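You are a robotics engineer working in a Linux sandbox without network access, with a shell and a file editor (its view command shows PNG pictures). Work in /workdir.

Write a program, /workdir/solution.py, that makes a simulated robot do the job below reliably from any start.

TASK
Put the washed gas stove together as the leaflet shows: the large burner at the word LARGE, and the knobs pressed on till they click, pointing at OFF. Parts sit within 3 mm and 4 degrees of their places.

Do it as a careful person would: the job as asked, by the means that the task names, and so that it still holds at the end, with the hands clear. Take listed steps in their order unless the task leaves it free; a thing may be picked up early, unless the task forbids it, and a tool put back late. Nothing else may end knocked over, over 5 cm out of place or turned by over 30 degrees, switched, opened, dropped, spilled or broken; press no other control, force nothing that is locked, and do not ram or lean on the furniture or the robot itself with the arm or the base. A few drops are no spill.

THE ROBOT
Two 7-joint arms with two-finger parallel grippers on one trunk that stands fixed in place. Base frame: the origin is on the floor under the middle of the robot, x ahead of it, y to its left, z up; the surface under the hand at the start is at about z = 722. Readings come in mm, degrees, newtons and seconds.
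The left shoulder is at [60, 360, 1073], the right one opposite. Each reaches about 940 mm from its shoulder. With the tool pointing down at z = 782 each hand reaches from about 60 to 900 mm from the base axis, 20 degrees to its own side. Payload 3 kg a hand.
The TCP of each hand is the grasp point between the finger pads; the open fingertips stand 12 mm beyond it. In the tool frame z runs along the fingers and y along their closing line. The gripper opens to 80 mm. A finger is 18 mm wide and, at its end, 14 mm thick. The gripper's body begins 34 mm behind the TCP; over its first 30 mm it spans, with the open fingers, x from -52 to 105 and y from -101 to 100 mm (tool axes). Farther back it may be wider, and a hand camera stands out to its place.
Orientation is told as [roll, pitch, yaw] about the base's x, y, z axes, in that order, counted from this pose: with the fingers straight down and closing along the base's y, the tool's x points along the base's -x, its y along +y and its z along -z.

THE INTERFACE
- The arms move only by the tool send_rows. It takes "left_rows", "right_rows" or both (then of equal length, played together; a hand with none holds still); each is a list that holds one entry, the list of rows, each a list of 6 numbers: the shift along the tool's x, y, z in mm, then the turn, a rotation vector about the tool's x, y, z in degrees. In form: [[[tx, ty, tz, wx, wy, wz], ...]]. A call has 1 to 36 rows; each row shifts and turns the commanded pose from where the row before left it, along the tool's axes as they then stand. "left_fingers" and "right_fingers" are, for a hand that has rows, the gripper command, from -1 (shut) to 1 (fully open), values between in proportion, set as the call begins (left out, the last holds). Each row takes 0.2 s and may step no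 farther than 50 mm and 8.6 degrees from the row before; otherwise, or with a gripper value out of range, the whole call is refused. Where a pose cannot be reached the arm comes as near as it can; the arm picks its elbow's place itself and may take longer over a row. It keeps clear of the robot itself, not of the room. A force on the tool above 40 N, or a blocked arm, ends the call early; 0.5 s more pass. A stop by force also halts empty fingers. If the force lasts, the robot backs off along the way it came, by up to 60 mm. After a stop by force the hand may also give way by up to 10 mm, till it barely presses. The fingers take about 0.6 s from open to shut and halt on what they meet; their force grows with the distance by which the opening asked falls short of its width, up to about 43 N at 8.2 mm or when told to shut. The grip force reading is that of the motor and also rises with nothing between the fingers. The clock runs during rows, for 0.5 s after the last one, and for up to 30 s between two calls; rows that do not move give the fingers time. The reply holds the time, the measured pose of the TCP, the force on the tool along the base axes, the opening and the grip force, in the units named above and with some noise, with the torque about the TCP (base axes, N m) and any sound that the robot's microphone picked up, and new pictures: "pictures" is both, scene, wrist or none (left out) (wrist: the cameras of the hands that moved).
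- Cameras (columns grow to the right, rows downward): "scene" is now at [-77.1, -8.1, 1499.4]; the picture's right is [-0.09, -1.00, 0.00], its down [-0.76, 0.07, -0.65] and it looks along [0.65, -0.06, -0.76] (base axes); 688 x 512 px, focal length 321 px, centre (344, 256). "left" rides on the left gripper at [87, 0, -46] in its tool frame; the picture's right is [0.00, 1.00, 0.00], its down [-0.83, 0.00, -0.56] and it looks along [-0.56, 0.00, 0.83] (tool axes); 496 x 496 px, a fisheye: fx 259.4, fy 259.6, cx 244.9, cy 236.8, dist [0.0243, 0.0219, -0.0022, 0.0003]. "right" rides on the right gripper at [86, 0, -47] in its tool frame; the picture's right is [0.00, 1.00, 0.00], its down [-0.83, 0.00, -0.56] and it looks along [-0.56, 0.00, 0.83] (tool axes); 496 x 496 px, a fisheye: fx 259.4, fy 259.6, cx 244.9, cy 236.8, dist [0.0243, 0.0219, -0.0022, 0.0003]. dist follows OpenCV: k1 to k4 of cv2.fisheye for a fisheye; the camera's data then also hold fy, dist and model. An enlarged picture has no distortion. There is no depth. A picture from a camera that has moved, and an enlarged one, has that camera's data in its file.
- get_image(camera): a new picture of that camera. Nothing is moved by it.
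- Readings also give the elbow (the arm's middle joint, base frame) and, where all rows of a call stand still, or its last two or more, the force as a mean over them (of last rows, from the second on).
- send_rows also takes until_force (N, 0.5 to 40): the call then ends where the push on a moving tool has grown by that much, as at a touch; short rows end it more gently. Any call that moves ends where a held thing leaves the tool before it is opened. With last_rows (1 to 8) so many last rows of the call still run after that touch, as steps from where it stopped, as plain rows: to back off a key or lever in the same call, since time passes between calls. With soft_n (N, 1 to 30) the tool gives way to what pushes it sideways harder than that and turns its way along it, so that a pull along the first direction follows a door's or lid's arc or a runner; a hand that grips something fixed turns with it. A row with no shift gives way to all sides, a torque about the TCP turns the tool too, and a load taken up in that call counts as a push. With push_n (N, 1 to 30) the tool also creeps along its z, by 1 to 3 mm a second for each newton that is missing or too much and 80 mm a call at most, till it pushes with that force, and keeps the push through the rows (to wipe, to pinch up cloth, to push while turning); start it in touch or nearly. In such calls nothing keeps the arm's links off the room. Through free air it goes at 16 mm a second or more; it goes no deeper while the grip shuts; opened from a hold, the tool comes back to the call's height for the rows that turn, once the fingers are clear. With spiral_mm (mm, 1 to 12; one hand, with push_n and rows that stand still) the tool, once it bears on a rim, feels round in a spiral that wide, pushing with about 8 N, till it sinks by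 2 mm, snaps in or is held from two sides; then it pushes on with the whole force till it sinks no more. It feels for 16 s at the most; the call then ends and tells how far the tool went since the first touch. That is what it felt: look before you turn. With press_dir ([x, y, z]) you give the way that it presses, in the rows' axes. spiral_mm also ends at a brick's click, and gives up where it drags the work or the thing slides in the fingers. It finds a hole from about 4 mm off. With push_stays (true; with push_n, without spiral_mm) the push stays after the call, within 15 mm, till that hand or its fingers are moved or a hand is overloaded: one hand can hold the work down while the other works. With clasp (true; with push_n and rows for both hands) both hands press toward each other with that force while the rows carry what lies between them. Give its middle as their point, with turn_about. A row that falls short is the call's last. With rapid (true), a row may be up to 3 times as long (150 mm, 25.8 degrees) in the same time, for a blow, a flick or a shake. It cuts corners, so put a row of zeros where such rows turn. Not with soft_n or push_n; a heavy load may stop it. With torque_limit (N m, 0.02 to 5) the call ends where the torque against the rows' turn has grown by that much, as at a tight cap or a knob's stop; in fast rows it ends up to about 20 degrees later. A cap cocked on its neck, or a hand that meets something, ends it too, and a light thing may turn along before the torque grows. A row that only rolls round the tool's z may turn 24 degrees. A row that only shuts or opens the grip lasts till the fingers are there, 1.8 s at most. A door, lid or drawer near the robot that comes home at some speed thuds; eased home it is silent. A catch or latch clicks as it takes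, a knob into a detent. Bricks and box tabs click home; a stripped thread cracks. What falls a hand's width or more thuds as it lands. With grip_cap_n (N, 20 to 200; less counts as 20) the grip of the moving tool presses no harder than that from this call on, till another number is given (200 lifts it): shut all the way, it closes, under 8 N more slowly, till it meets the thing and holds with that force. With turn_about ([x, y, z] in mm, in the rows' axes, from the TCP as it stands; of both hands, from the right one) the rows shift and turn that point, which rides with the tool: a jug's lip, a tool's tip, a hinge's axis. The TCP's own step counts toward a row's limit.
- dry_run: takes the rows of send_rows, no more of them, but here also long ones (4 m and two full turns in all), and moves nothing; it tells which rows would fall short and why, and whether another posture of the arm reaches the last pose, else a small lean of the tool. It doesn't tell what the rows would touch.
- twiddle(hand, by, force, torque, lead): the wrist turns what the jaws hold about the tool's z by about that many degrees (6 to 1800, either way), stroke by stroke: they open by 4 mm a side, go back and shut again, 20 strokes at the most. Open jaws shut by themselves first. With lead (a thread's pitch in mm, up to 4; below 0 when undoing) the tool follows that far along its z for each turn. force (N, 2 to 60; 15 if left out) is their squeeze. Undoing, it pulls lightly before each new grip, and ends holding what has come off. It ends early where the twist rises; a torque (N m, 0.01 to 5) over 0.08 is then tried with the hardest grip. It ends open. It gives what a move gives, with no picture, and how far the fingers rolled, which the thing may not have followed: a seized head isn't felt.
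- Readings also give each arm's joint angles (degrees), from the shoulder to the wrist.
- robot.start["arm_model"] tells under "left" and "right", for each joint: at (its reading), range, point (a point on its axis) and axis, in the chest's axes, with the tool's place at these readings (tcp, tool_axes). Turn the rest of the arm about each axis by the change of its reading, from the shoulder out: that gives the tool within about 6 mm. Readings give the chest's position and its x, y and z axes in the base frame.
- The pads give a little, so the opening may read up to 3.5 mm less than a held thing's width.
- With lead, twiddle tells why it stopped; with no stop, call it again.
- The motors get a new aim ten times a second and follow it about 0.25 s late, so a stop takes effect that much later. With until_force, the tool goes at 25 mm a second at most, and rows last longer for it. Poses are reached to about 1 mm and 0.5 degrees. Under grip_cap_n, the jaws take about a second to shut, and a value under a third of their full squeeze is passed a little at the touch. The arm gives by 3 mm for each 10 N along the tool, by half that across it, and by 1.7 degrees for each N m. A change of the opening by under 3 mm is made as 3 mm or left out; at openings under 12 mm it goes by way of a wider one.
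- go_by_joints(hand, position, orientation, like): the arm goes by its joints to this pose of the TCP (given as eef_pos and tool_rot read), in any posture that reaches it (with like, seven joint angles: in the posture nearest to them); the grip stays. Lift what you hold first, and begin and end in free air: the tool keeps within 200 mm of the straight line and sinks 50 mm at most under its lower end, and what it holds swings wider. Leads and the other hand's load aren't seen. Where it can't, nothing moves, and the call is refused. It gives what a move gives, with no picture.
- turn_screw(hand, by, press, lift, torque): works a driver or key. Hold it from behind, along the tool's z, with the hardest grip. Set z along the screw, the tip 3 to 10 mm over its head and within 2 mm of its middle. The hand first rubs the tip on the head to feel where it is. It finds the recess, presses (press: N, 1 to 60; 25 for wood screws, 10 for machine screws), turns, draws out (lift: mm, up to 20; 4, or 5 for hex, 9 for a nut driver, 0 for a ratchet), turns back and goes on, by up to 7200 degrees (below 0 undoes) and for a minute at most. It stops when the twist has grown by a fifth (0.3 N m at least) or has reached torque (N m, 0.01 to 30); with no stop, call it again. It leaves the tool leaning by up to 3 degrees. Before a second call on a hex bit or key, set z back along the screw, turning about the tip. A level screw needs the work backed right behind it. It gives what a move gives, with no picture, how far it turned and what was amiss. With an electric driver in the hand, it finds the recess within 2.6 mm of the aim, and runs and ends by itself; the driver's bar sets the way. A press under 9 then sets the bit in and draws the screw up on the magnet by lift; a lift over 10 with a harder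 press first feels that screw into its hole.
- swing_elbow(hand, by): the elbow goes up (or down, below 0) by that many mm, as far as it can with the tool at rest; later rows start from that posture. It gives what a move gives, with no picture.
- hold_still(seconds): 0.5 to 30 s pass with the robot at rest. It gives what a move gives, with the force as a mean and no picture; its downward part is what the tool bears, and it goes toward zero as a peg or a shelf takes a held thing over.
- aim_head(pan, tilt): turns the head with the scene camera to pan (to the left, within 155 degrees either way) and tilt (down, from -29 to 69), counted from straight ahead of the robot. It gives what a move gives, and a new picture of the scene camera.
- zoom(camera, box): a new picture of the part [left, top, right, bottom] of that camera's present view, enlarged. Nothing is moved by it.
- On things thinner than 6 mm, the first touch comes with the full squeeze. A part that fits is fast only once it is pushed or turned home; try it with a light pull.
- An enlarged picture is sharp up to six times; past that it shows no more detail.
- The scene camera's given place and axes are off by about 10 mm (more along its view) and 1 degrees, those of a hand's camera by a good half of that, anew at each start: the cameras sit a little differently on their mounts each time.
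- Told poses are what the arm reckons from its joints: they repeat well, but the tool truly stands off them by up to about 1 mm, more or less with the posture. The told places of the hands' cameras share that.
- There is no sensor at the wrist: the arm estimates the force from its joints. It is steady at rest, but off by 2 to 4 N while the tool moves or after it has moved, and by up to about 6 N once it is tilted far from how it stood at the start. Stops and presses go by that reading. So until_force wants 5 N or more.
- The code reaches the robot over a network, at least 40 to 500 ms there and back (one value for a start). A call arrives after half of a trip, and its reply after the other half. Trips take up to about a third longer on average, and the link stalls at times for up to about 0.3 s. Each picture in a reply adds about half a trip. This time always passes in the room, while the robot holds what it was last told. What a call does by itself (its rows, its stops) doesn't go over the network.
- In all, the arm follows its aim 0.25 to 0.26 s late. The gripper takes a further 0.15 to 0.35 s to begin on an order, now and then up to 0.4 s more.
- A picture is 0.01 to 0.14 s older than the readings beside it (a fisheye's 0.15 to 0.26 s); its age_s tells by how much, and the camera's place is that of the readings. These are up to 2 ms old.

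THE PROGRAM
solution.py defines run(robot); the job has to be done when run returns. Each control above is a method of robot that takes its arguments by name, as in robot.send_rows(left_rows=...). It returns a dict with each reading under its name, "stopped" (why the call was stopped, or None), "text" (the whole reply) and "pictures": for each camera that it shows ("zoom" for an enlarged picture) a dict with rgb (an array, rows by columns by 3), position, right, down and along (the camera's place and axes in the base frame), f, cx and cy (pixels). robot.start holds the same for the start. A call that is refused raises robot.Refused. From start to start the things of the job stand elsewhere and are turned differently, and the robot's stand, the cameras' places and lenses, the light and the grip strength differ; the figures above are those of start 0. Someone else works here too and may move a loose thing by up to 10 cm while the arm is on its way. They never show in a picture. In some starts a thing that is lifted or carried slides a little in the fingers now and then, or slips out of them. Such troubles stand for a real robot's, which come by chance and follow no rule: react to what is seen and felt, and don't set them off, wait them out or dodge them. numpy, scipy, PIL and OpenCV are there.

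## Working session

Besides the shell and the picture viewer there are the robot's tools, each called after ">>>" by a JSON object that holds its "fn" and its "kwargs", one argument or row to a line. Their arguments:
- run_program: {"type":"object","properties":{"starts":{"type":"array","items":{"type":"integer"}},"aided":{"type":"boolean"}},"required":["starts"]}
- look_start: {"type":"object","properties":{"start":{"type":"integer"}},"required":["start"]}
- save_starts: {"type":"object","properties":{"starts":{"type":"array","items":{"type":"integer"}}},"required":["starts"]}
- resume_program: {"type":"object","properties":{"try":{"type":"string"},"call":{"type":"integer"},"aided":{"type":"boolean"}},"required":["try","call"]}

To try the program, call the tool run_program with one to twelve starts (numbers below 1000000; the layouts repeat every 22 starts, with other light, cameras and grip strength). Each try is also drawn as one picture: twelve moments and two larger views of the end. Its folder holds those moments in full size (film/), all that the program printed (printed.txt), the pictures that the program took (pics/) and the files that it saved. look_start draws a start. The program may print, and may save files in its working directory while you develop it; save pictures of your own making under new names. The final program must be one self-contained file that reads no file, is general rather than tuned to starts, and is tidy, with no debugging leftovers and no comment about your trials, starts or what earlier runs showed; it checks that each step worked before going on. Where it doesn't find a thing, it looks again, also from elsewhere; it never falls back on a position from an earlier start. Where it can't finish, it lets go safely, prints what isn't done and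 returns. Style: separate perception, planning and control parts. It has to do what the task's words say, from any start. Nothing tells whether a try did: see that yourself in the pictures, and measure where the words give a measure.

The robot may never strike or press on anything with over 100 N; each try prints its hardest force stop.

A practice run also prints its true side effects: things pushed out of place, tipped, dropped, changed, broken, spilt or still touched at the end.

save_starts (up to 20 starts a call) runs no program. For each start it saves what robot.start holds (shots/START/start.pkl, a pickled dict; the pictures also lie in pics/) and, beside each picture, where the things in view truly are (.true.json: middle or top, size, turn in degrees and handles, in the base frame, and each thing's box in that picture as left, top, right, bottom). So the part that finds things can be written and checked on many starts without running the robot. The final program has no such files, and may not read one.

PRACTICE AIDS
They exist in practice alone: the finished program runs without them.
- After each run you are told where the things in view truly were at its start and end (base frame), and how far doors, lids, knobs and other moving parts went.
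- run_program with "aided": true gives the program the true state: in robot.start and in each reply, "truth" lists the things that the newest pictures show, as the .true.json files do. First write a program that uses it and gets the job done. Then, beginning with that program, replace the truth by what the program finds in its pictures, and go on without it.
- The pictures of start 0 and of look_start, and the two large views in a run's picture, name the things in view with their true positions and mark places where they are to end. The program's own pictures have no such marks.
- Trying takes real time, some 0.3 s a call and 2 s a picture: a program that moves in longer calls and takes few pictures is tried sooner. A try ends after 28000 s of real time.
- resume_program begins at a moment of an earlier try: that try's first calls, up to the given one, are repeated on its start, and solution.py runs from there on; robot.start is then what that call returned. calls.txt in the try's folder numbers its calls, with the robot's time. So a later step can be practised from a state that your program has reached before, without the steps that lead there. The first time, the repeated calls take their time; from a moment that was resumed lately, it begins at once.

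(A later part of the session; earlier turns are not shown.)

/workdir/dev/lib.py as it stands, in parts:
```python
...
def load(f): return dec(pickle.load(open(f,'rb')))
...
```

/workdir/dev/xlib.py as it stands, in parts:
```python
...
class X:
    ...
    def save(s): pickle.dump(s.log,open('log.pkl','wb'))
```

View /workdir/dev/end_042_1.png

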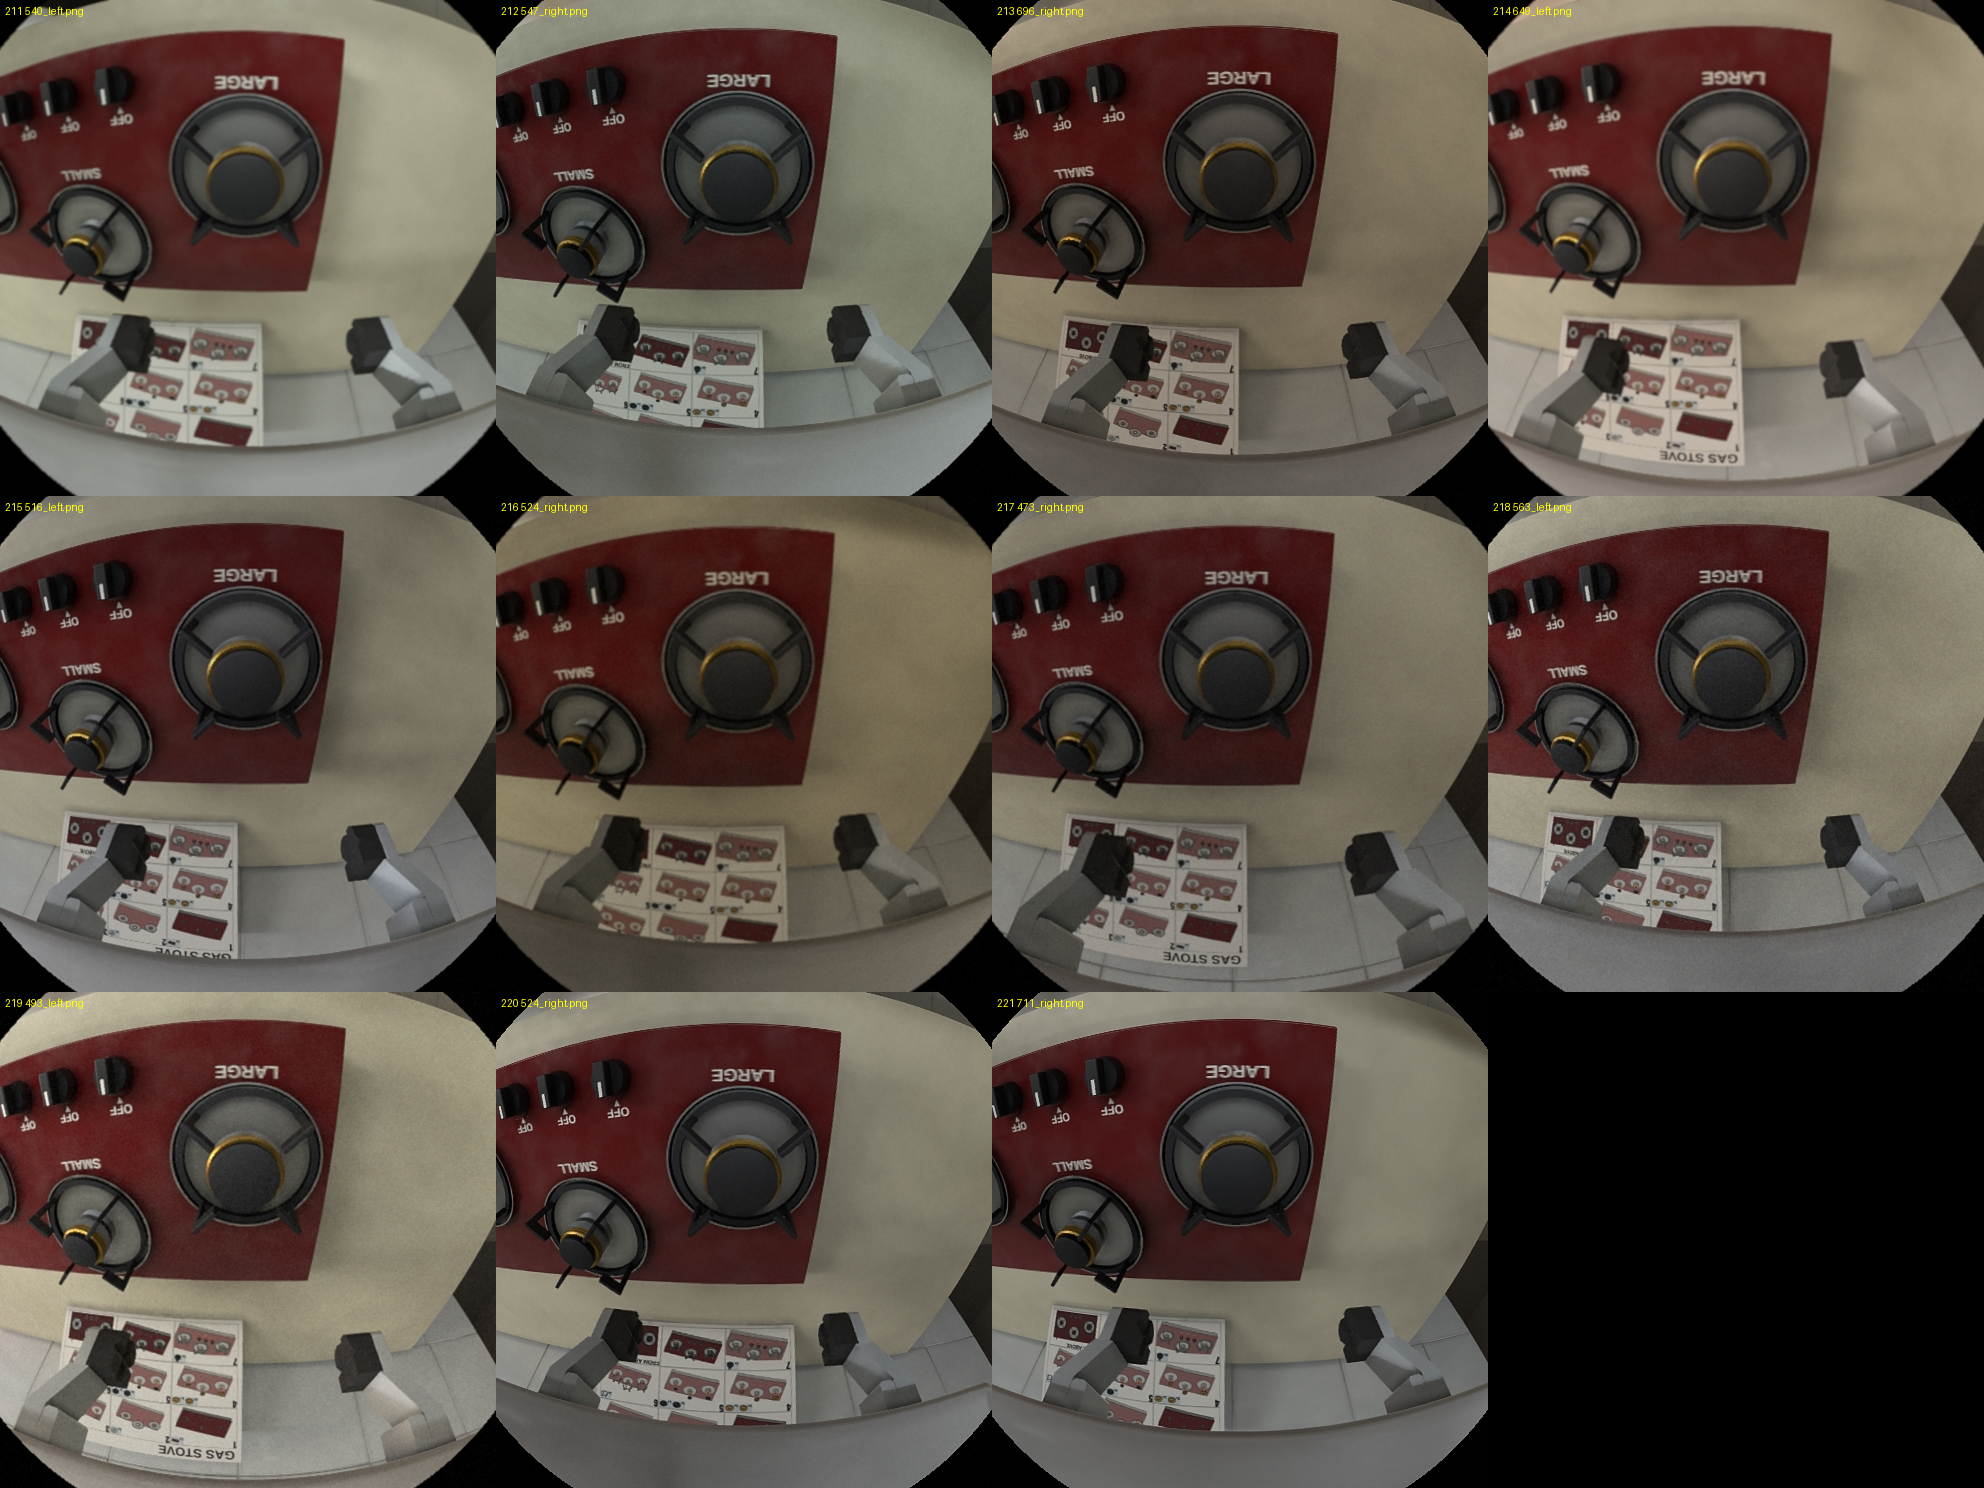

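```bash
cd /workdir && grep -n "met something" -B32 -A8 solution.py | sed -n 1,110p; sed -n 50,150p runs/042_start214/calls.txt | tr '\n' ';'; ls runs/042_start214/pics | grep png | sort -n | sed -n 15,70p | tr '\n' ' '
```

```text
1910-        self.part, self.kind = plan.part, plan.part.kind
1911-        self.origin, self.hold, self.taken = plan.part.pose, plan.hold, False
1912-
1913-    def run(self):
1914-        """Leaves the hand empty and raised, also after a setback."""
1915-        grip = self.part.pose @ self.hold
1916-        lifts = {"carry": self.deliver, "tip": self.tip_up, "pass": self.pass_on, "rake": self.rake}
1917-        try:
1918-            self.reach()
1919-            self.confirm(self.part, self.arm.look(), 4)
1920-            if self.plan.manner in lifts:
1921-                self.take()
1922-                lifts[self.plan.manner]()
1923-            else:
1924-                self.drag()
1925-        except Setback:
1926-            self.part.misses.append(grip)
1927-            self.part.lost = True
1928-            if self.holding():
1929-                self.put_aside()
1930-            raise
1931-        finally:
1932-            self.let_go()
1933-        if self.kind is KNOB and self.plan.seat and not self.arm.latched:
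1934-            raise Setback("the knob came loose again")
1935-
1936-    def holding(self):
1937-        return self.taken and abs(self.arm.opening - self.plan.width + 1) < 3
1938-
1939-    def reach(self):
1940-        arm, tool = self.arm, self.part.pose @ self.hold
1941-        if not arm.feel(tool, 10, 5) and (inverse(arm.pose) @ tool)[2, 3] > 2:
1942:            raise Setback(f"the hand met something on its way to the {self.kind.name}")
1943-
1944-    def confirm(self, part, view, scope):
1945-        """The exact pose of a part that has to lie where it was seen, unless the view can't show it."""
1946-        if shown_share(view, part.kind, part.pose, self.world.cover(part.pose, part)) < 0.15:
1947-            return part.pose
1948-        seen = fit_resting(view, self.world, part, scope)
1949-        if seen.merit < 0.8 or apart(seen.pose, part.pose) > 5.5:
1950-            raise Setback(f"the {part.kind.name} is no longer where it was seen")
50 75.4 s zoom;51 75.8 s dry_run;52 78.2 s send_rows;53 78.4 s zoom;54 79.0 s dry_run;55 81.4 s send_rows;56 81.6 s zoom;57 82.1 s dry_run;58 86.2 s send_rows;59 86.3 s zoom;60 86.9 s dry_run;61 90.2 s send_rows;62 90.3 s zoom;63 90.9 s dry_run;64 93.8 s send_rows;65 93.9 s zoom;66 94.6 s dry_run;67 100.4 s send_rows;68 101.8 s send_rows;69 102.0 s get_image;70 102.2 s dry_run;71 104.8 s send_rows;72 105.0 s get_image;73 105.2 s dry_run;74 107.7 s send_rows;75 107.8 s get_image;76 128.4 s send_rows;77 129.8 s send_rows;78 129.9 s dry_run;79 134.2 s send_rows;80 134.3 s get_image;81 137.8 s send_rows;82 141.3 s send_rows;83 141.4 s get_image;84 143.5 s send_rows;85 147.5 s send_rows;86 147.6 s get_image;87 150.9 s send_rows;88 154.7 s send_rows;89 156.2 s send_rows;90 158.1 s send_rows;91 158.2 s get_image;92 159.9 s dry_run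;93 164.9 s send_rows;94 166.4 s send_rows;95 166.5 s get_image;96 169.6 s send_rows;97 173.0 s send_rows;98 173.2 s get_image;99 175.4 s send_rows;100 175.7 s dry_run;101 183.0 s send_rows;102 184.4 s send_rows;103 184.6 s get_image;104 187.8 s send_rows;105 191.5 s send_rows;106 192.7 s send_rows;107 194.6 s send_rows;108 194.7 s get_image;109 195.8 s dry_run;110 201.5 s send_rows;111 203.0 s send_rows;112 203.1 s get_image;113 206.2 s send_rows;114 209.7 s send_rows;115 210.7 s send_rows;116 212.6 s send_rows;117 212.7 s dry_run;118 218.2 s send_rows;119 219.6 s send_rows;120 219.7 s get_image;121 220.0 s dry_run;122 222.2 s send_rows;123 222.4 s get_image;124 222.6 s dry_run;125 225.7 s send_rows;126 225.8 s get_image;127 226.1 s dry_run;128 229.7 s send_rows;129 229.8 s get_image;130 230.1 s dry_run;131 233.7 s send_rows;132 233.9 s get_image;133 240.2 s dry_run;134 245.2 s send_rows;135 245.4 s get_image;136 248.7 s send_rows;137 252.1 s send_rows;138 252.3 s get_image;139 254.3 s send_rows;140 254.7 s dry_run;141 261.6 s send_rows;142 261.7 s get_image;143 264.2 s send_rows;144 267.8 s send_rows;145 269.0 s send_rows;146 270.9 s send_rows;147 271.0 s get_image;148 273.3 s dry_run;149 278.3 s send_rows;150 279.8 s send_rows;044_left.png 047_left.png 054_zoom.png 057_zoom.png 061_zoom.png 064_zoom.png 068_zoom.png 071_zoom.png 075_zoom.png 079_zoom.png 084_right.png 087_right.png 091_right.png 097_left.png 101_left.png 105_left.png 111_left.png 116_left.png 119_left.png 125_left.png 131_left.png 136_left.png 145_left.png 148_left.png 152_left.png 155_left.png 158_left.png 162_left.png 165_left.png 170_left.png 176_left.png 180_left.png 184_left.png 187_left.png 194_left.png 197_left.png 201_left.png 205_left.png 212_left.png 217_right.png 221_right.png 225_right.png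 232_right.png 235_right.png 238_right.png 243_right.png 249_right.png 254_right.png 257_right.png 261_right.png 268_right.png 272_right.png 275_right.png 279_right.png 285_right.png 290_left.png 
```

```bash
cd /workdir && python3 -c "
from PIL import Image, ImageDraw
ns=['131','136','145','148','152','155','162','165']
M=Image.new('RGB',(496*4,992))
for i,n in enumerate(ns):
    im=Image.open(f'runs/042_start214/pics/{n}_left.png').convert('RGB'); ImageDraw.Draw(im).text((5,5),n,fill=(255,255,0)); M.paste(im,((i%4)*496,(i//4)*496))
M.save('dev/m214.png')"; grep -n "def feel" -A32 solution.py
```

```text
1851:    def feel_round(self, unloaded):
1852-        self.send([STILL] * 10, push_n=10, press_dir=(-self.pose[2, :3]).tolist(), spiral_mm=4)
1853-        self.ease_off(unloaded)
1854-
1855-    def press_home(self, unloaded):
1856-        """Presses down a little harder at a time, till a catch clicks."""
1857-        for _ in range(16):
1858-            if self.latched or self.push - unloaded > FIRM_PUSH:
1859-                break
1860-            self.lower_aim(1.2)
1861-        self.ease_off(unloaded)
1862-
1863:    def feel(self, target, force, pace):
1864-        """Moves slowly till it arrives or meets that force; tells whether it arrived."""
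1865-        count = int(np.ceil(length(place_of(target) - place_of(self.pose)) / pace + 1e-6))
1866-        poses = between(self.hand, self.pose, target, np.arange(1, count + 1) / count)
1867-        return self.send(self.rows_through(poses), until_force=force)
1868-
1869-    def set_fingers(self, opening):
1870-        """Tells the fingers again if a stop by force halts them."""
1871-        for _ in range(3):
1872-            if self.send([STILL, STILL], opening):
1873-                return
1874-
1875-    def can_follow(self, waypoints):
1876-        poses = []
1877-        for start, end in zip([self.pose, *waypoints], waypoints):
1878-            count = int(swing(self.hand, start, end) // 45) + 1
1879-            poses += between(self.hand, start, end, np.arange(1, count + 1) / count)
1880-        reply = self.robot.dry_run(**{f"{self.hand}_rows": [self.rows_through(poses)[:36]]})
1881-        return "fall short" not in reply["text"]
1882-
1883-    def view_of(self, picture):
1884-        view = View(picture, self.mount_error)
1885-        view.blinds = hand_blinds(view.told_pose @ inverse(self.told_mount), self.opening)
1886-        return view
1887-
1888-    def corrected(self, view):
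1889-        """An earlier view of this camera, placed by the latest calibration."""
1890-        view.pose = view.told_pose @ self.mount_error
1891-        return view
1892-
1893-    def look(self):
1894-        return self.view_of(self.robot.get_image(camera=self.hand)["pictures"][self.hand])
1895-
```

View /workdir/dev/m214.png

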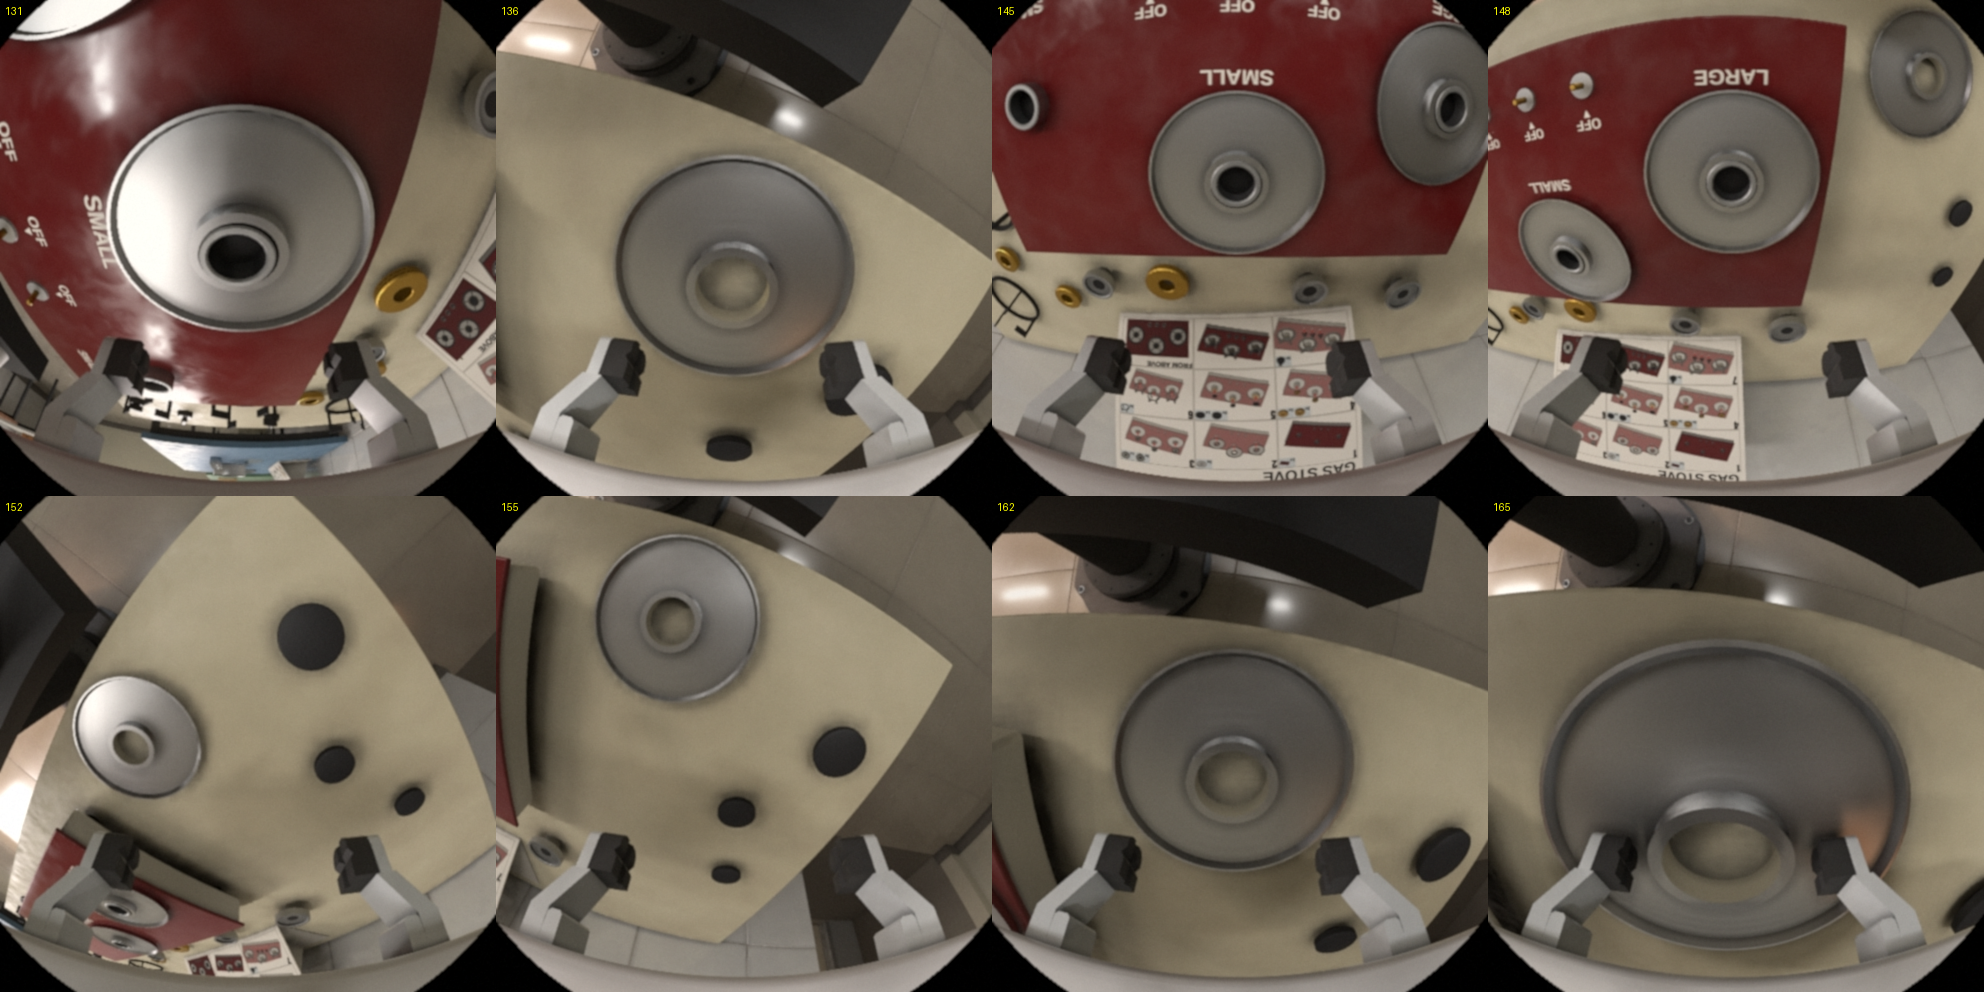

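```bash
cd /workdir && python3 - <<'EOF'
import json, numpy as np, cv2
for n,(u,v) in {'136':(732-496,284),'155':(672-496,622-496),'162':(1232-992,778-496)}.items():
    c=json.load(open(f'runs/042_start214/pics/{n}_left.json'))
    K=np.array([[c['f'],0,c['cx']],[0,c.get('fy',c['f']),c['cy']],[0,0,1.]])
    x,y=cv2.fisheye.undistortPoints(np.array([[[u,v]]],float),K,np.array(c['dist']))[0,0]
    d=x*np.array(c['right'])+y*np.array(c['down'])+np.array(c['along']); p=np.array(c['position'])
    print(n,(p+d*(729-p[2])/d[2]).round(1))
EOF
cp solution.py dev/solution_final.py; md5sum solution.py runs/042_start214/solution.py runs/041_start200/solution.py; grep -n -i -E "open\(|\.load\(|pickle|truth|imwrite|\.save\(" solution.py
```

```text
136 [293.9 496.  729. ]
155 [302.2 431.2 729. ]
162 [300.9 429.1 729. ]
0e952d7fd01a350124f1225636897839  solution.py
0e952d7fd01a350124f1225636897839  runs/042_start214/solution.py
0e952d7fd01a350124f1225636897839  runs/041_start200/solution.py
1247:def in_the_open(world, hand, pose):
1258:    detour = [in_the_open(world, hand, pose) for pose in ends] if beside_leaflet or swing(hand, *ends) > 6 else []
```

```bash
cd /workdir && printf 'def run(robot):\n    print(robot.start.get("stopped"))\n    print(robot.start["text"][:700])\n' > solution.py
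```

```text
(no output)
```

>>> {"fn": "resume_program", "kwargs": {
  "try": "042_start214",
  "call": 114
}}

```text
start 214: the program ran to its end; ended at 210 s after 0 calls; force stops 0; side effects: st pan0 is still touched; picture: runs/043_start214/film.png
truly, at the start (base frame, mm): drip pan middle [292.0, 498.0, 719.0], turned 6.0 degrees; large burner base middle [722.0, 366.0, 728.0], turned -24.0 degrees; large flame ring middle [762.0, -22.0, 720.0], turned -49.0 degrees; large burner cap middle [326.0, 641.0, 720.0], turned 73.0 degrees; pan support middle [446.0, -353.0, 743.0], turned -165.0 degrees; drip pan middle [500.0, 455.0, 719.0], turned -83.0 degrees; small burner base middle [729.0, 190.0, 728.0], turned 74.0 degrees; small flame ring middle [777.0, -344.0, 720.0], turned -168.0 degrees; small burner cap middle [583.0, 646.0, 720.0], turned -46.0 degrees; pan support middle [644.0, -344.0, 743.0], turned -65.0 degrees; drip pan middle [775.0, 591.0, 719.0], turned -155.0 degrees; small burner base middle [773.0, -132.0, 728.0], turned -84.0 degrees; small flame ring middle [843.0, -219.0, 720.0], turned -178.0 degrees; small burner cap middle [455.0, 590.0, 720.0], turned 55.0 degrees; pan support middle [914.0, -400.0, 743.0], turned -1.0 degrees; stove knob middle [417.0, -496.0, 726.0], turned 67.0 degrees
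truly, at the end (base frame, mm): drip pan middle [299.0, 432.0, 719.0], turned 6.0 degrees; large burner base middle [722.0, 366.0, 728.0], turned -24.0 degrees; large flame ring middle [762.0, -22.0, 720.0], turned -49.0 degrees; large burner cap middle [326.0, 641.0, 720.0], turned 73.0 degrees; pan support middle [446.0, -353.0, 743.0], turned -165.0 degrees; drip pan middle [445.0, 229.0, 791.0], turned -119.0 degrees; small burner base middle [729.0, 190.0, 728.0], turned 74.0 degrees; small flame ring middle [777.0, -344.0, 720.0], turned -168.0 degrees; small burner cap middle [583.0, 646.0, 720.0], turned -46.0 degrees; pan support middle [644.0, -344.0, 743.0], turned -65.0 degrees; drip pan middle [558.0, 54.0, 791.0], turned 154.0 degrees; small burner base middle [773.0, -132.0, 728.0], turned -84.0 degrees; small flame ring middle [843.0, -219.0, 720.0], turned -178.0 degrees; small burner cap middle [455.0, 590.0, 720.0], turned 55.0 degrees; pan support middle [914.0, -400.0, 743.0], turned -1.0 degrees; stove knob middle [417.0, -496.0, 726.0], turned 67.0 degrees
stopped in row 13 (left hand): the force on the tool changed by as much as was asked; the commanded pose now lies on the row's line, as far along as the tool got
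t: 209.7
left_eef_pos: [289.9, 497.7, 737.6]
left_tool_rot: [-0.3, 17.9, 30.9]
left_wrist_force: [-0.8, -0.6, 3.0]
left_wrist_torque: [-0.04, -0.24, -0.23]
left_opening: 71.0
left_gripper_force: 0.2
left_joint angles: [-35.3, 18.1, 3.0, 163.5, -3.9, 16.4, 2.5]
left_elbow: [207.1, 458.9, 1347.8]
right_eef_pos: [200.1, -740.2, 1080.3]
right_tool_rot: [0.2, 0.1, -0.4]
right_wrist_force: [-0.1, 1.0, 0.7]
right_wrist_torque: [-0.08, -0.1, 0.07]
right_opening: 80.0
right_gripper_force: 0.0
right_joint angles: [-33.5, -30.3, -33.0, 142.5, -17.6, 64.9, -54.6]
right_elbow: [-48.1, -342.1, 1381.0]
left joints allow a turn about the tool's z of: [250.0, -160.0]
chest position: [-0.2, 0.1, 1073.2]
chest
```

```bash
cd /workdir && cp dev/solution_final.py solution.py && md5sum solution.py runs/042_start221/solution.py
```

```text
0e952d7fd01a350124f1225636897839  solution.py
0e952d7fd01a350124f1225636897839  runs/042_start221/solution.py
```

```bash
cd /workdir && grep -n "def send" -A28 solution.py; printf 'def run(robot):\n    print(robot.start.get("stopped"))\n    print(robot.start["text"][:300])\n' > solution.py
```

```text
1788:    def send(self, rows, opening=None, **options):
1789-        """Plays the rows; tells whether they ran to their end."""
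1790-        if opening is not None:
1791-            options[f"{self.hand}_fingers"] = float(np.clip(2 * opening / FULL_OPENING - 1, -1, 1))
1792-        for first in range(0, len(rows), 36):
1793-            self.reply = self.robot.send_rows(**{f"{self.hand}_rows": [rows[first:first + 36]]}, **options)
1794-            for sound in re.findall(r"\b(?:snap|click|pop)\b", self.reply["text"]):
1795-                self.latched = sound != "pop"
1796-            if self.reply["stopped"]:
1797-                return False
1798-        return True
1799-
1800-    def eased(self, start, end, pace):
1801-        """A pose for each row of a straight move that starts and ends gently."""
1802-        steps = np.array(self.rows_through(between(self.hand, start, end, np.linspace(0, 1, 25))))[1:]
1803-        rows = len(steps) * max(length(steps[:, :3]).max() / pace, length(steps[:, 3:]).max() / 8)
1804-        strides = np.array([0.4, *[1.0] * int(np.ceil(max(rows - 0.9, 0))), 0.4, 0.1])
1805-        return between(self.hand, start, end, np.cumsum(strides) / strides.sum())
1806-
1807-    def is_at(self, pose, within):
1808-        miss = inverse(pose) @ self.pose
1809-        return length(place_of(miss)) < within and length(turn_vector(miss)) < within
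1810-
1811-    def move(self, *waypoints, opening=None, pace=45.0):
1812-        """Moves through free air, and makes up for it if the move ends off its aim."""
1813-        legs = zip([self.pose, *waypoints], waypoints)
1814-        for within in (1.5, 5):
1815-            poses = [pose for start, end in legs for pose in self.eased(start, end, pace)]
1816-            if not self.send(self.rows_through(poses) + [STILL], opening):
```

>>> {"fn": "resume_program", "kwargs": {
  "try": "042_start214",
  "call": 595
}}

```text
start 214: the program ran to its end; ended at 1134 s after 0 calls; force stops 2, the hardest at 121 N; side effects: st knob2 on the floor; picture: runs/044_start214/film.png
truly, at the start (base frame, mm): drip pan middle [292.0, 498.0, 719.0], turned 6.0 degrees; large burner base middle [722.0, 366.0, 728.0], turned -24.0 degrees; large flame ring middle [762.0, -22.0, 720.0], turned -49.0 degrees; large burner cap middle [326.0, 641.0, 720.0], turned 73.0 degrees; pan support middle [446.0, -353.0, 743.0], turned -165.0 degrees; drip pan middle [500.0, 455.0, 719.0], turned -83.0 degrees; small burner base middle [729.0, 190.0, 728.0], turned 74.0 degrees; small flame ring middle [777.0, -344.0, 720.0], turned -168.0 degrees; small burner cap middle [583.0, 646.0, 720.0], turned -46.0 degrees; pan support middle [644.0, -344.0, 743.0], turned -65.0 degrees; drip pan middle [775.0, 591.0, 719.0], turned -155.0 degrees; small burner base middle [773.0, -132.0, 728.0], turned -84.0 degrees; small flame ring middle [843.0, -219.0, 720.0], turned -178.0 degrees; small burner cap middle [455.0, 590.0, 720.0], turned 55.0 degrees; pan support middle [914.0, -400.0, 743.0], turned -1.0 degrees; stove knob middle [417.0, -496.0, 726.0], turned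 67.0 degrees
truly, at the end (base frame, mm): drip pan middle [501.0, -146.0, 791.0], turned -61.0 degrees; large burner base middle [445.0, 228.0, 802.0], turned -45.0 degrees; large flame ring middle [444.0, 228.0, 822.0], turned -85.0 degrees; large burner cap middle [453.0, 214.0, 844.0], turned 21.0 degrees; pan support middle [499.0, -145.0, 818.0], turned -171.0 degrees; drip pan middle [446.0, 229.0, 791.0], turned -119.0 degrees; small burner base middle [500.0, -146.0, 802.0], turned 112.0 degrees; small flame ring middle [500.0, -146.0, 822.0], turned -144.0 degrees; small burner cap middle [557.0, 55.0, 831.0], turned -112.0 degrees; pan support middle [555.0, 55.0, 818.0], turned -82.0 degrees; drip pan middle [556.0, 55.0, 791.0], turned 154.0 degrees; small burner base middle [557.0, 55.0, 802.0], turned -151.0 degrees; small flame ring middle [557.0, 55.0, 822.0], turned -155.0 degrees; small burner cap middle [500.0, -147.0, 831.0], turned -26.0 degrees; pan support middle [447.0, 228.0, 818.0], turned 99.0 degrees; stove knob middle [417.0, -496.0, 726.0], turned 67.0 degrees
None
t: 1133.8
left_eef_pos: [199.0, 738.5, 1080.8]
left_tool_rot: [0.2, 0.2, 0.4]
left_wrist_force: [-0.3, -0.3, 0.1]
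left_wrist_torque: [0.13, -0.12, -0.22]
left_opening: 78.0
left_gripper_force: 0.0
left_joint angles: [-5.5, -47.7, -54.4, 140.8, -38.6, 75.6, -37.1]
left_elbow: [-146.9, 407.9, 1320.8]
```

```bash
cd /workdir && cp dev/solution_final.py solution.py && md5sum solution.py runs/042_start221/solution.py; cat dev/trace.py
```

```text
0e952d7fd01a350124f1225636897839  solution.py
0e952d7fd01a350124f1225636897839  runs/042_start221/solution.py


import pickle, sys
np.set_printoptions(suppress=True,precision=1,linewidth=200,legacy='1.25')
_log=open('trace.txt','w'); _S={'t':0,'n':0,'pics':[],'truth':None}
def T(*a): print(f"{_S['t']:6.1f}",*a,file=_log,flush=True)
def _d(p): return f"{place_of(p)}{turn_vector(p)}"
class _R:
    def __init__(s,r): s.r=r; s.start=r.start; s.Refused=r.Refused
    def __getattr__(s,n):
        def f(**k):
            o=getattr(s.r,n)(**k); _S['t']=o.get('t',_S['t']); _S['truth']=o.get('truth',_S['truth'])
            if n=='swing_elbow': T('swing',_S['job'].arms[k['hand']].winding,o[k['hand']+'_joint angles'][2])
            if n=='go_by_joints': T('UNWIND',k['hand'],_S['job'].arms[k['hand']].winding,np.round(o[k['hand']+'_joint angles']),o['stopped'])
            if n in('send_rows','hold_still') or (n=='dry_run' and 'fall short' in o['text']):
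                for l in o['text'].split('\n'):
                    if l and not l.startswith(('t:','stops so far','left_','right_','chest','head','left joints','right joints')): T('   >>',l[:260])
                if o.get('stopped') or 'push_n' in k or _S.get('push'):
                    h='left' if 'left_rows' in k else 'right'; T('   at',o[h+'_eef_pos'],o[h+'_tool_rot'],'F',o[h+'_wrist_force'],'o',o[h+'_opening'],np.round(o[h+'_joint angles']))
                _S['push']='push_n' in k
            return o
        return f
def _enc(o):
    if isinstance(o,dict): return {k:_enc(v) for k,v in o.items()}
    if isinstance(o,(list,tuple)): return [_enc(v) for v in o]
    if isinstance(o,Shape): return next({'__h':(k.name,a)} for k in KINDS for a in('shape','all_round') if getattr(k,a) is o)
    if isinstance(o,Kind): return {'__k':o.name}
    if isinstance(o,World): return dict(__w=1,stove=o.stove,leaflet=_enc(o.leaflet),extent=o.extent,parts=[(p.kind.name,p.pose,p.lost) for p in o.parts],seats=[o.parts.index(s.part) if s.part else None for s in o.seats])
    if isinstance(o,View): return {'__c':'View',**_enc({k:v for k,v in o.__dict__.items() if k not in('image','edge_fields','heed','tint')})}
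    if isinstance(o,Box): return {'__c':'Box',**o.__dict__}
    if isinstance(o,Part): return {'__p':_S['job'].world.parts.index(o)}
    if isinstance(o,Seat): return {'__s':_S['job'].world.seats.index(o)}
    return o
_vi=View.__init__
def _vinit(s,p,*a,**k): _vi(s,p,*a,**k); s.png=cv2.imencode('.png',np.asarray(p['rgb'],np.uint8))[1]
View.__init__=_vinit
def _wrap(name,show):
    f=globals()[name]
    def g(*a):
        _S['pics'].append((name,_S['t'],_enc(a),_S['truth'])); i=len(_S['pics'])-1
        pre=[p.pose for p in _S['job'].world.parts]; r=f(*a); T(f'#{i}',name,show(r,pre,*a)); return r
    globals()[name]=g
_m=lambda r:f'{r.agreement:.2f}+{r.clarity:.2f}'
_wrap('fit_held',lambda r,pre,v,k,tool,hold:f'{_m(r)} {_d(inverse(tool)@r.pose@hold)}')
_wrap('fit_guide',lambda r,pre,v,w,s,p:f'{_m(r)} {place_of(r.pose)-place_of(w.stove@s.local)}')
_wrap('fit_resting',lambda r,pre,v,w,p,*a:f'{p.kind.name} {_m(r)} {_d(inverse(p.pose)@r.pose)}')
_wrap('take_stock',lambda r,pre,v,w,*a:f"lost {[p.kind.name for p in w.parts if p.lost]} moved {[(p.kind.name,round(apart(p.pose,q))) for p,q in zip(w.parts,pre) if q is not None and apart(p.pose,q)>5]}")
_wrap('search',lambda r,pre,v,w,p,c:f'{p.kind.name} {_m(r)} at {place_of(r.pose)} from {c} tilt {tilt_of(r.pose):.0f}')
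_wrap('ridge_turn',lambda r,*a:f'{r:.1f}')
_ch=Job.choose
def _choose(s,*a):
    p=_ch(s,*a); p and T('PLAN',p.hand,p.part.kind.name,place_of(p.part.pose),f'pitch {tilt_of(p.hold@TOOL_DOWN):.0f} cost {p.cost:.0f}',p.seat.name if p.seat else (p.manner,place_of(p.goal))); return p
Job.choose=_choose
_wd=Fitter.take_over
def _to(s):
    _wd(s)
    for a in s.arms.values(): T('MEET',a.hand,a.reading('eef_pos'),a.opening,a.reading('wrist_force'),np.round(a.reading('joint angles')))
Fitter.take_over=_to
_ji=Job.__init__
def _jinit(s,r): _S['job']=s; _ji(s,r)
Job.__init__=_jinit
_si=Setback.__init__
def _sinit(s,*a): _si(s,*a); T('SETBACK',*a)
Setback.__init__=_sinit
_run=run
def run(robot):
    try: _run(_R(robot))
    finally:
        w=_S['job'].world; T('stove',place_of(w.stove),round(yaw_of(w.stove),2))
        pickle.dump(_S['pics'],open('calls.pkl','wb'))
_fe=Arm.feel
def _feel(s,target,force,pace):
    r=_fe(s,target,force,pace)
    if pace<2: T('   felt',r,place_of(s.pose)-place_of(target),s.reading('wrist_force'))
    return r
Arm.feel=_feel
_cr=carrying_routes
def carrying_routes(w,p,*a):
    r=list(_cr(w,p,*a))
    T('   routes',len(r),*[transform(inverse(w.stove),place_of(q)).round().astype(int) for q in r[0]])
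    return r
_la=Arm.lower_aim
def _lower_aim(s,by):
    _la(s,by); T('   aim',round(by,1),s.reading('eef_pos'),s.reading('wrist_force'),s.latched)
Arm.lower_aim=_lower_aim
```

```bash
cd /workdir && cat src/*.py dev/trace.py > solution.py
```

```text
(no output)
```

>>> {"fn": "run_program", "kwargs": {
  "starts": [214]
}}

```text
start 214: the program ran to its end; ended at 832 s after 437 calls; force stops 0; side effects: none; picture: runs/045_start214/film.png
truly, at the start (base frame, mm): drip pan middle [292.0, 498.0, 719.0], turned 6.0 degrees; large burner base middle [722.0, 366.0, 728.0], turned -24.0 degrees; large flame ring middle [762.0, -22.0, 720.0], turned -49.0 degrees; large burner cap middle [326.0, 641.0, 720.0], turned 73.0 degrees; pan support middle [446.0, -353.0, 743.0], turned -165.0 degrees; drip pan middle [500.0, 455.0, 719.0], turned -83.0 degrees; small burner base middle [729.0, 190.0, 728.0], turned 74.0 degrees; small flame ring middle [777.0, -344.0, 720.0], turned -168.0 degrees; small burner cap middle [583.0, 646.0, 720.0], turned -46.0 degrees; pan support middle [644.0, -344.0, 743.0], turned -65.0 degrees; drip pan middle [775.0, 591.0, 719.0], turned -155.0 degrees; small burner base middle [773.0, -132.0, 728.0], turned -84.0 degrees; small flame ring middle [843.0, -219.0, 720.0], turned -178.0 degrees; small burner cap middle [455.0, 590.0, 720.0], turned 55.0 degrees; pan support middle [914.0, -400.0, 743.0], turned -1.0 degrees; stove knob middle [417.0, -496.0, 726.0], turned 67.0 degrees
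truly, at the end (base frame, mm): drip pan middle [500.0, -147.0, 791.0], turned -79.0 degrees; large burner base middle [445.0, 229.0, 802.0], turned -45.0 degrees; large flame ring middle [445.0, 229.0, 822.0], turned -85.0 degrees; large burner cap middle [444.0, 229.0, 831.0], turned 6.0 degrees; pan support middle [501.0, -147.0, 818.0], turned -172.0 degrees; drip pan middle [445.0, 230.0, 791.0], turned -123.0 degrees; small burner base middle [500.0, -147.0, 802.0], turned 113.0 degrees; small flame ring middle [500.0, -146.0, 822.0], turned -144.0 degrees; small burner cap middle [557.0, 54.0, 831.0], turned -112.0 degrees; pan support middle [557.0, 53.0, 818.0], turned -81.0 degrees; drip pan middle [557.0, 54.0, 791.0], turned 154.0 degrees; small burner base middle [557.0, 55.0, 802.0], turned -150.0 degrees; small flame ring middle [557.0, 55.0, 822.0], turned -155.0 degrees; small burner cap middle [501.0, -146.0, 831.0], turned -26.0 degrees; pan support middle [445.0, 229.0, 818.0], turned 98.0 degrees; stove knob middle [382.0, 28.0, 800.0], turned -81.0 degrees
The stove is put together.
```

```bash
cd /workdir && cp dev/solution_final.py solution.py; d=$(ls -d runs/045_start214); grep -n -i "stopped" $d/trace.txt | grep -v "as much as was asked" | cut -c1-260
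```

```text
(no output)
```

```bash
cd /workdir && md5sum solution.py && python3 - <<'EOF'
import glob, os
from PIL import Image, ImageDraw
ps=sorted(glob.glob('runs/042_start214/pics/*.png'), key=lambda p:int(os.path.basename(p).split('_')[0]))
ps=[p for p in ps if int(os.path.basename(p).split('_')[0])>=170]
print(len(ps))
W=165; C=12
M=Image.new('RGB',(W*C,W*((len(ps)+C-1)//C)))
for i,p in enumerate(ps):
    im=Image.open(p).convert('RGB').resize((W,W),Image.LANCZOS); ImageDraw.Draw(im).text((3,3),os.path.basename(p)[:5],fill=(255,255,0)); M.paste(im,((i%C)*W,(i//C)*W))
M.save('dev/m214b.png')
L=[l.split() for l in open('runs/042_start214/calls.txt')]
out=[];t=0
for l in L:
    dt=float(l[1])-t; t=float(l[1])
    out.append((f'\n[{l[0]}]' if int(l[0])%25==0 else '')+{'send_rows':f'{dt:.1f}','get_image':'P','dry_run':'d'}.get(l[3],l[3]))
print(' '.join(out[120:]))
EOF
```

```text
0e952d7fd01a350124f1225636897839  solution.py
107
d 2.2 P d 
[125]3.1 P d 3.6 P d 3.6 P d 5.0 P 3.3 3.4 P 2.0 d 6.9 P 2.5 3.6 1.2 1.9 P d 5.0 
[150]1.5 P 2.8 3.4 P 2.1 4.3 P 2.4 3.3 0.8 1.3 1.8 P d 4.7 P 2.9 3.3 P 2.1 5.0 1.4 P 2.5 
[175]3.2 0.9 1.2 1.9 P 7.8 1.4 d 6.8 P 3.0 3.4 P 2.3 5.0 1.4 P 2.5 3.3 1.1 1.4 1.9 P d 4.9 
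[200]P 3.5 3.2 P 2.1 4.6 1.4 P 2.5 2.2 1.1 1.4 1.9 P d 4.8 1.5 P 2.9 3.5 P 1.9 5.4 1.4 P 
[225]2.9 2.2 1.1 1.5 1.8 P d 5.7 1.5 P 3.1 3.4 P 1.7 5.2 P 2.7 2.2 0.9 1.5 1.9 P 8.6 1.5 d 
[250]3.9 P 3.1 3.2 P 2.0 d 6.8 1.5 P 2.5 2.6 1.0 1.3 1.8 P d 5.8 1.5 P 2.9 3.5 P 2.0 d 
[275]6.2 1.5 P 2.4 2.5 0.8 1.3 1.8 P d 5.2 P 2.7 3.3 P 2.1 d 2.7 1.8 1.9 d 5.1 P d 2.2 
[300]P d 2.2 P d 3.1 P d 3.1 P d 3.0 P d 5.1 P 2.7 3.4 P 2.1 d 5.1 P 2.7 2.4 
[325]1.1 1.5 1.8 P 5.5 1.5 d 5.1 P 3.1 3.2 P 1.5 4.5 P 2.9 2.2 1.4 1.9 P d 5.5 P 3.2 3.5 
[350]P 1.7 d 7.5 1.4 P 2.9 2.2 1.5 1.8 P d 6.5 P 3.8 3.2 P 1.5 1.0 d 5.0 P 3.1 2.2 1.5 
[375]1.8 P d 4.3 P 3.0 3.2 P 1.5 d 5.2 1.5 1.8 5.3 d 7.0 P d 2.3 P d 2.3 P d 3.1 
[400]P d 2.2 P d 2.3 P 4.3 1.5 d 4.8 1.4 P d 4.2 P d 4.2 P 13.6 1.4 go_by_joints d 5.3 P 
[425]3.3 3.5 P 1.6 d 6.3 P 2.9 3.4 1.5 1.4 1.5 1.4 1.5 1.4 1.5 1.4 1.5 1.8 1.9 1.4 P d 5.5 P 
[450]2.9 3.2 P 1.5 d 5.3 1.4 1.9 3.8 d 6.1 P d 2.2 P d 2.3 P d 2.2 P d 3.0 P d 
[475]2.2 P d 2.3 P 4.3 1.5 d 4.6 P d 4.3 P d 4.3 P d 5.5 P 3.0 3.4 P 1.7 d 7.9 
[500]5.0 P 2.4 3.4 1.5 1.4 1.5 1.4 1.5 1.5 1.4 1.9 1.8 1.5 P d 5.1 P 3.2 3.2 P 2.0 d 5.9 6.6 
[525]1.6 1.5 1.9 d 5.9 P d 4.3 P d 4.2 P d 4.4 P 2.8 3.4 P 1.8 d 7.1 1.5 P 2.4 2.4 
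[550]5.2 1.5 1.4 1.5 1.4 1.4 1.5 1.4 1.4 1.9 1.9 1.4 P 6.8 d 6.5 P 2.5 go_by_joints d 1.8 P d 1.7 P 
[575]d 2.7 1.4 P d 2.2 P d 2.2 P d 3.1 1.5 P d 2.3 P d 2.2 P 4.3 1.5
```

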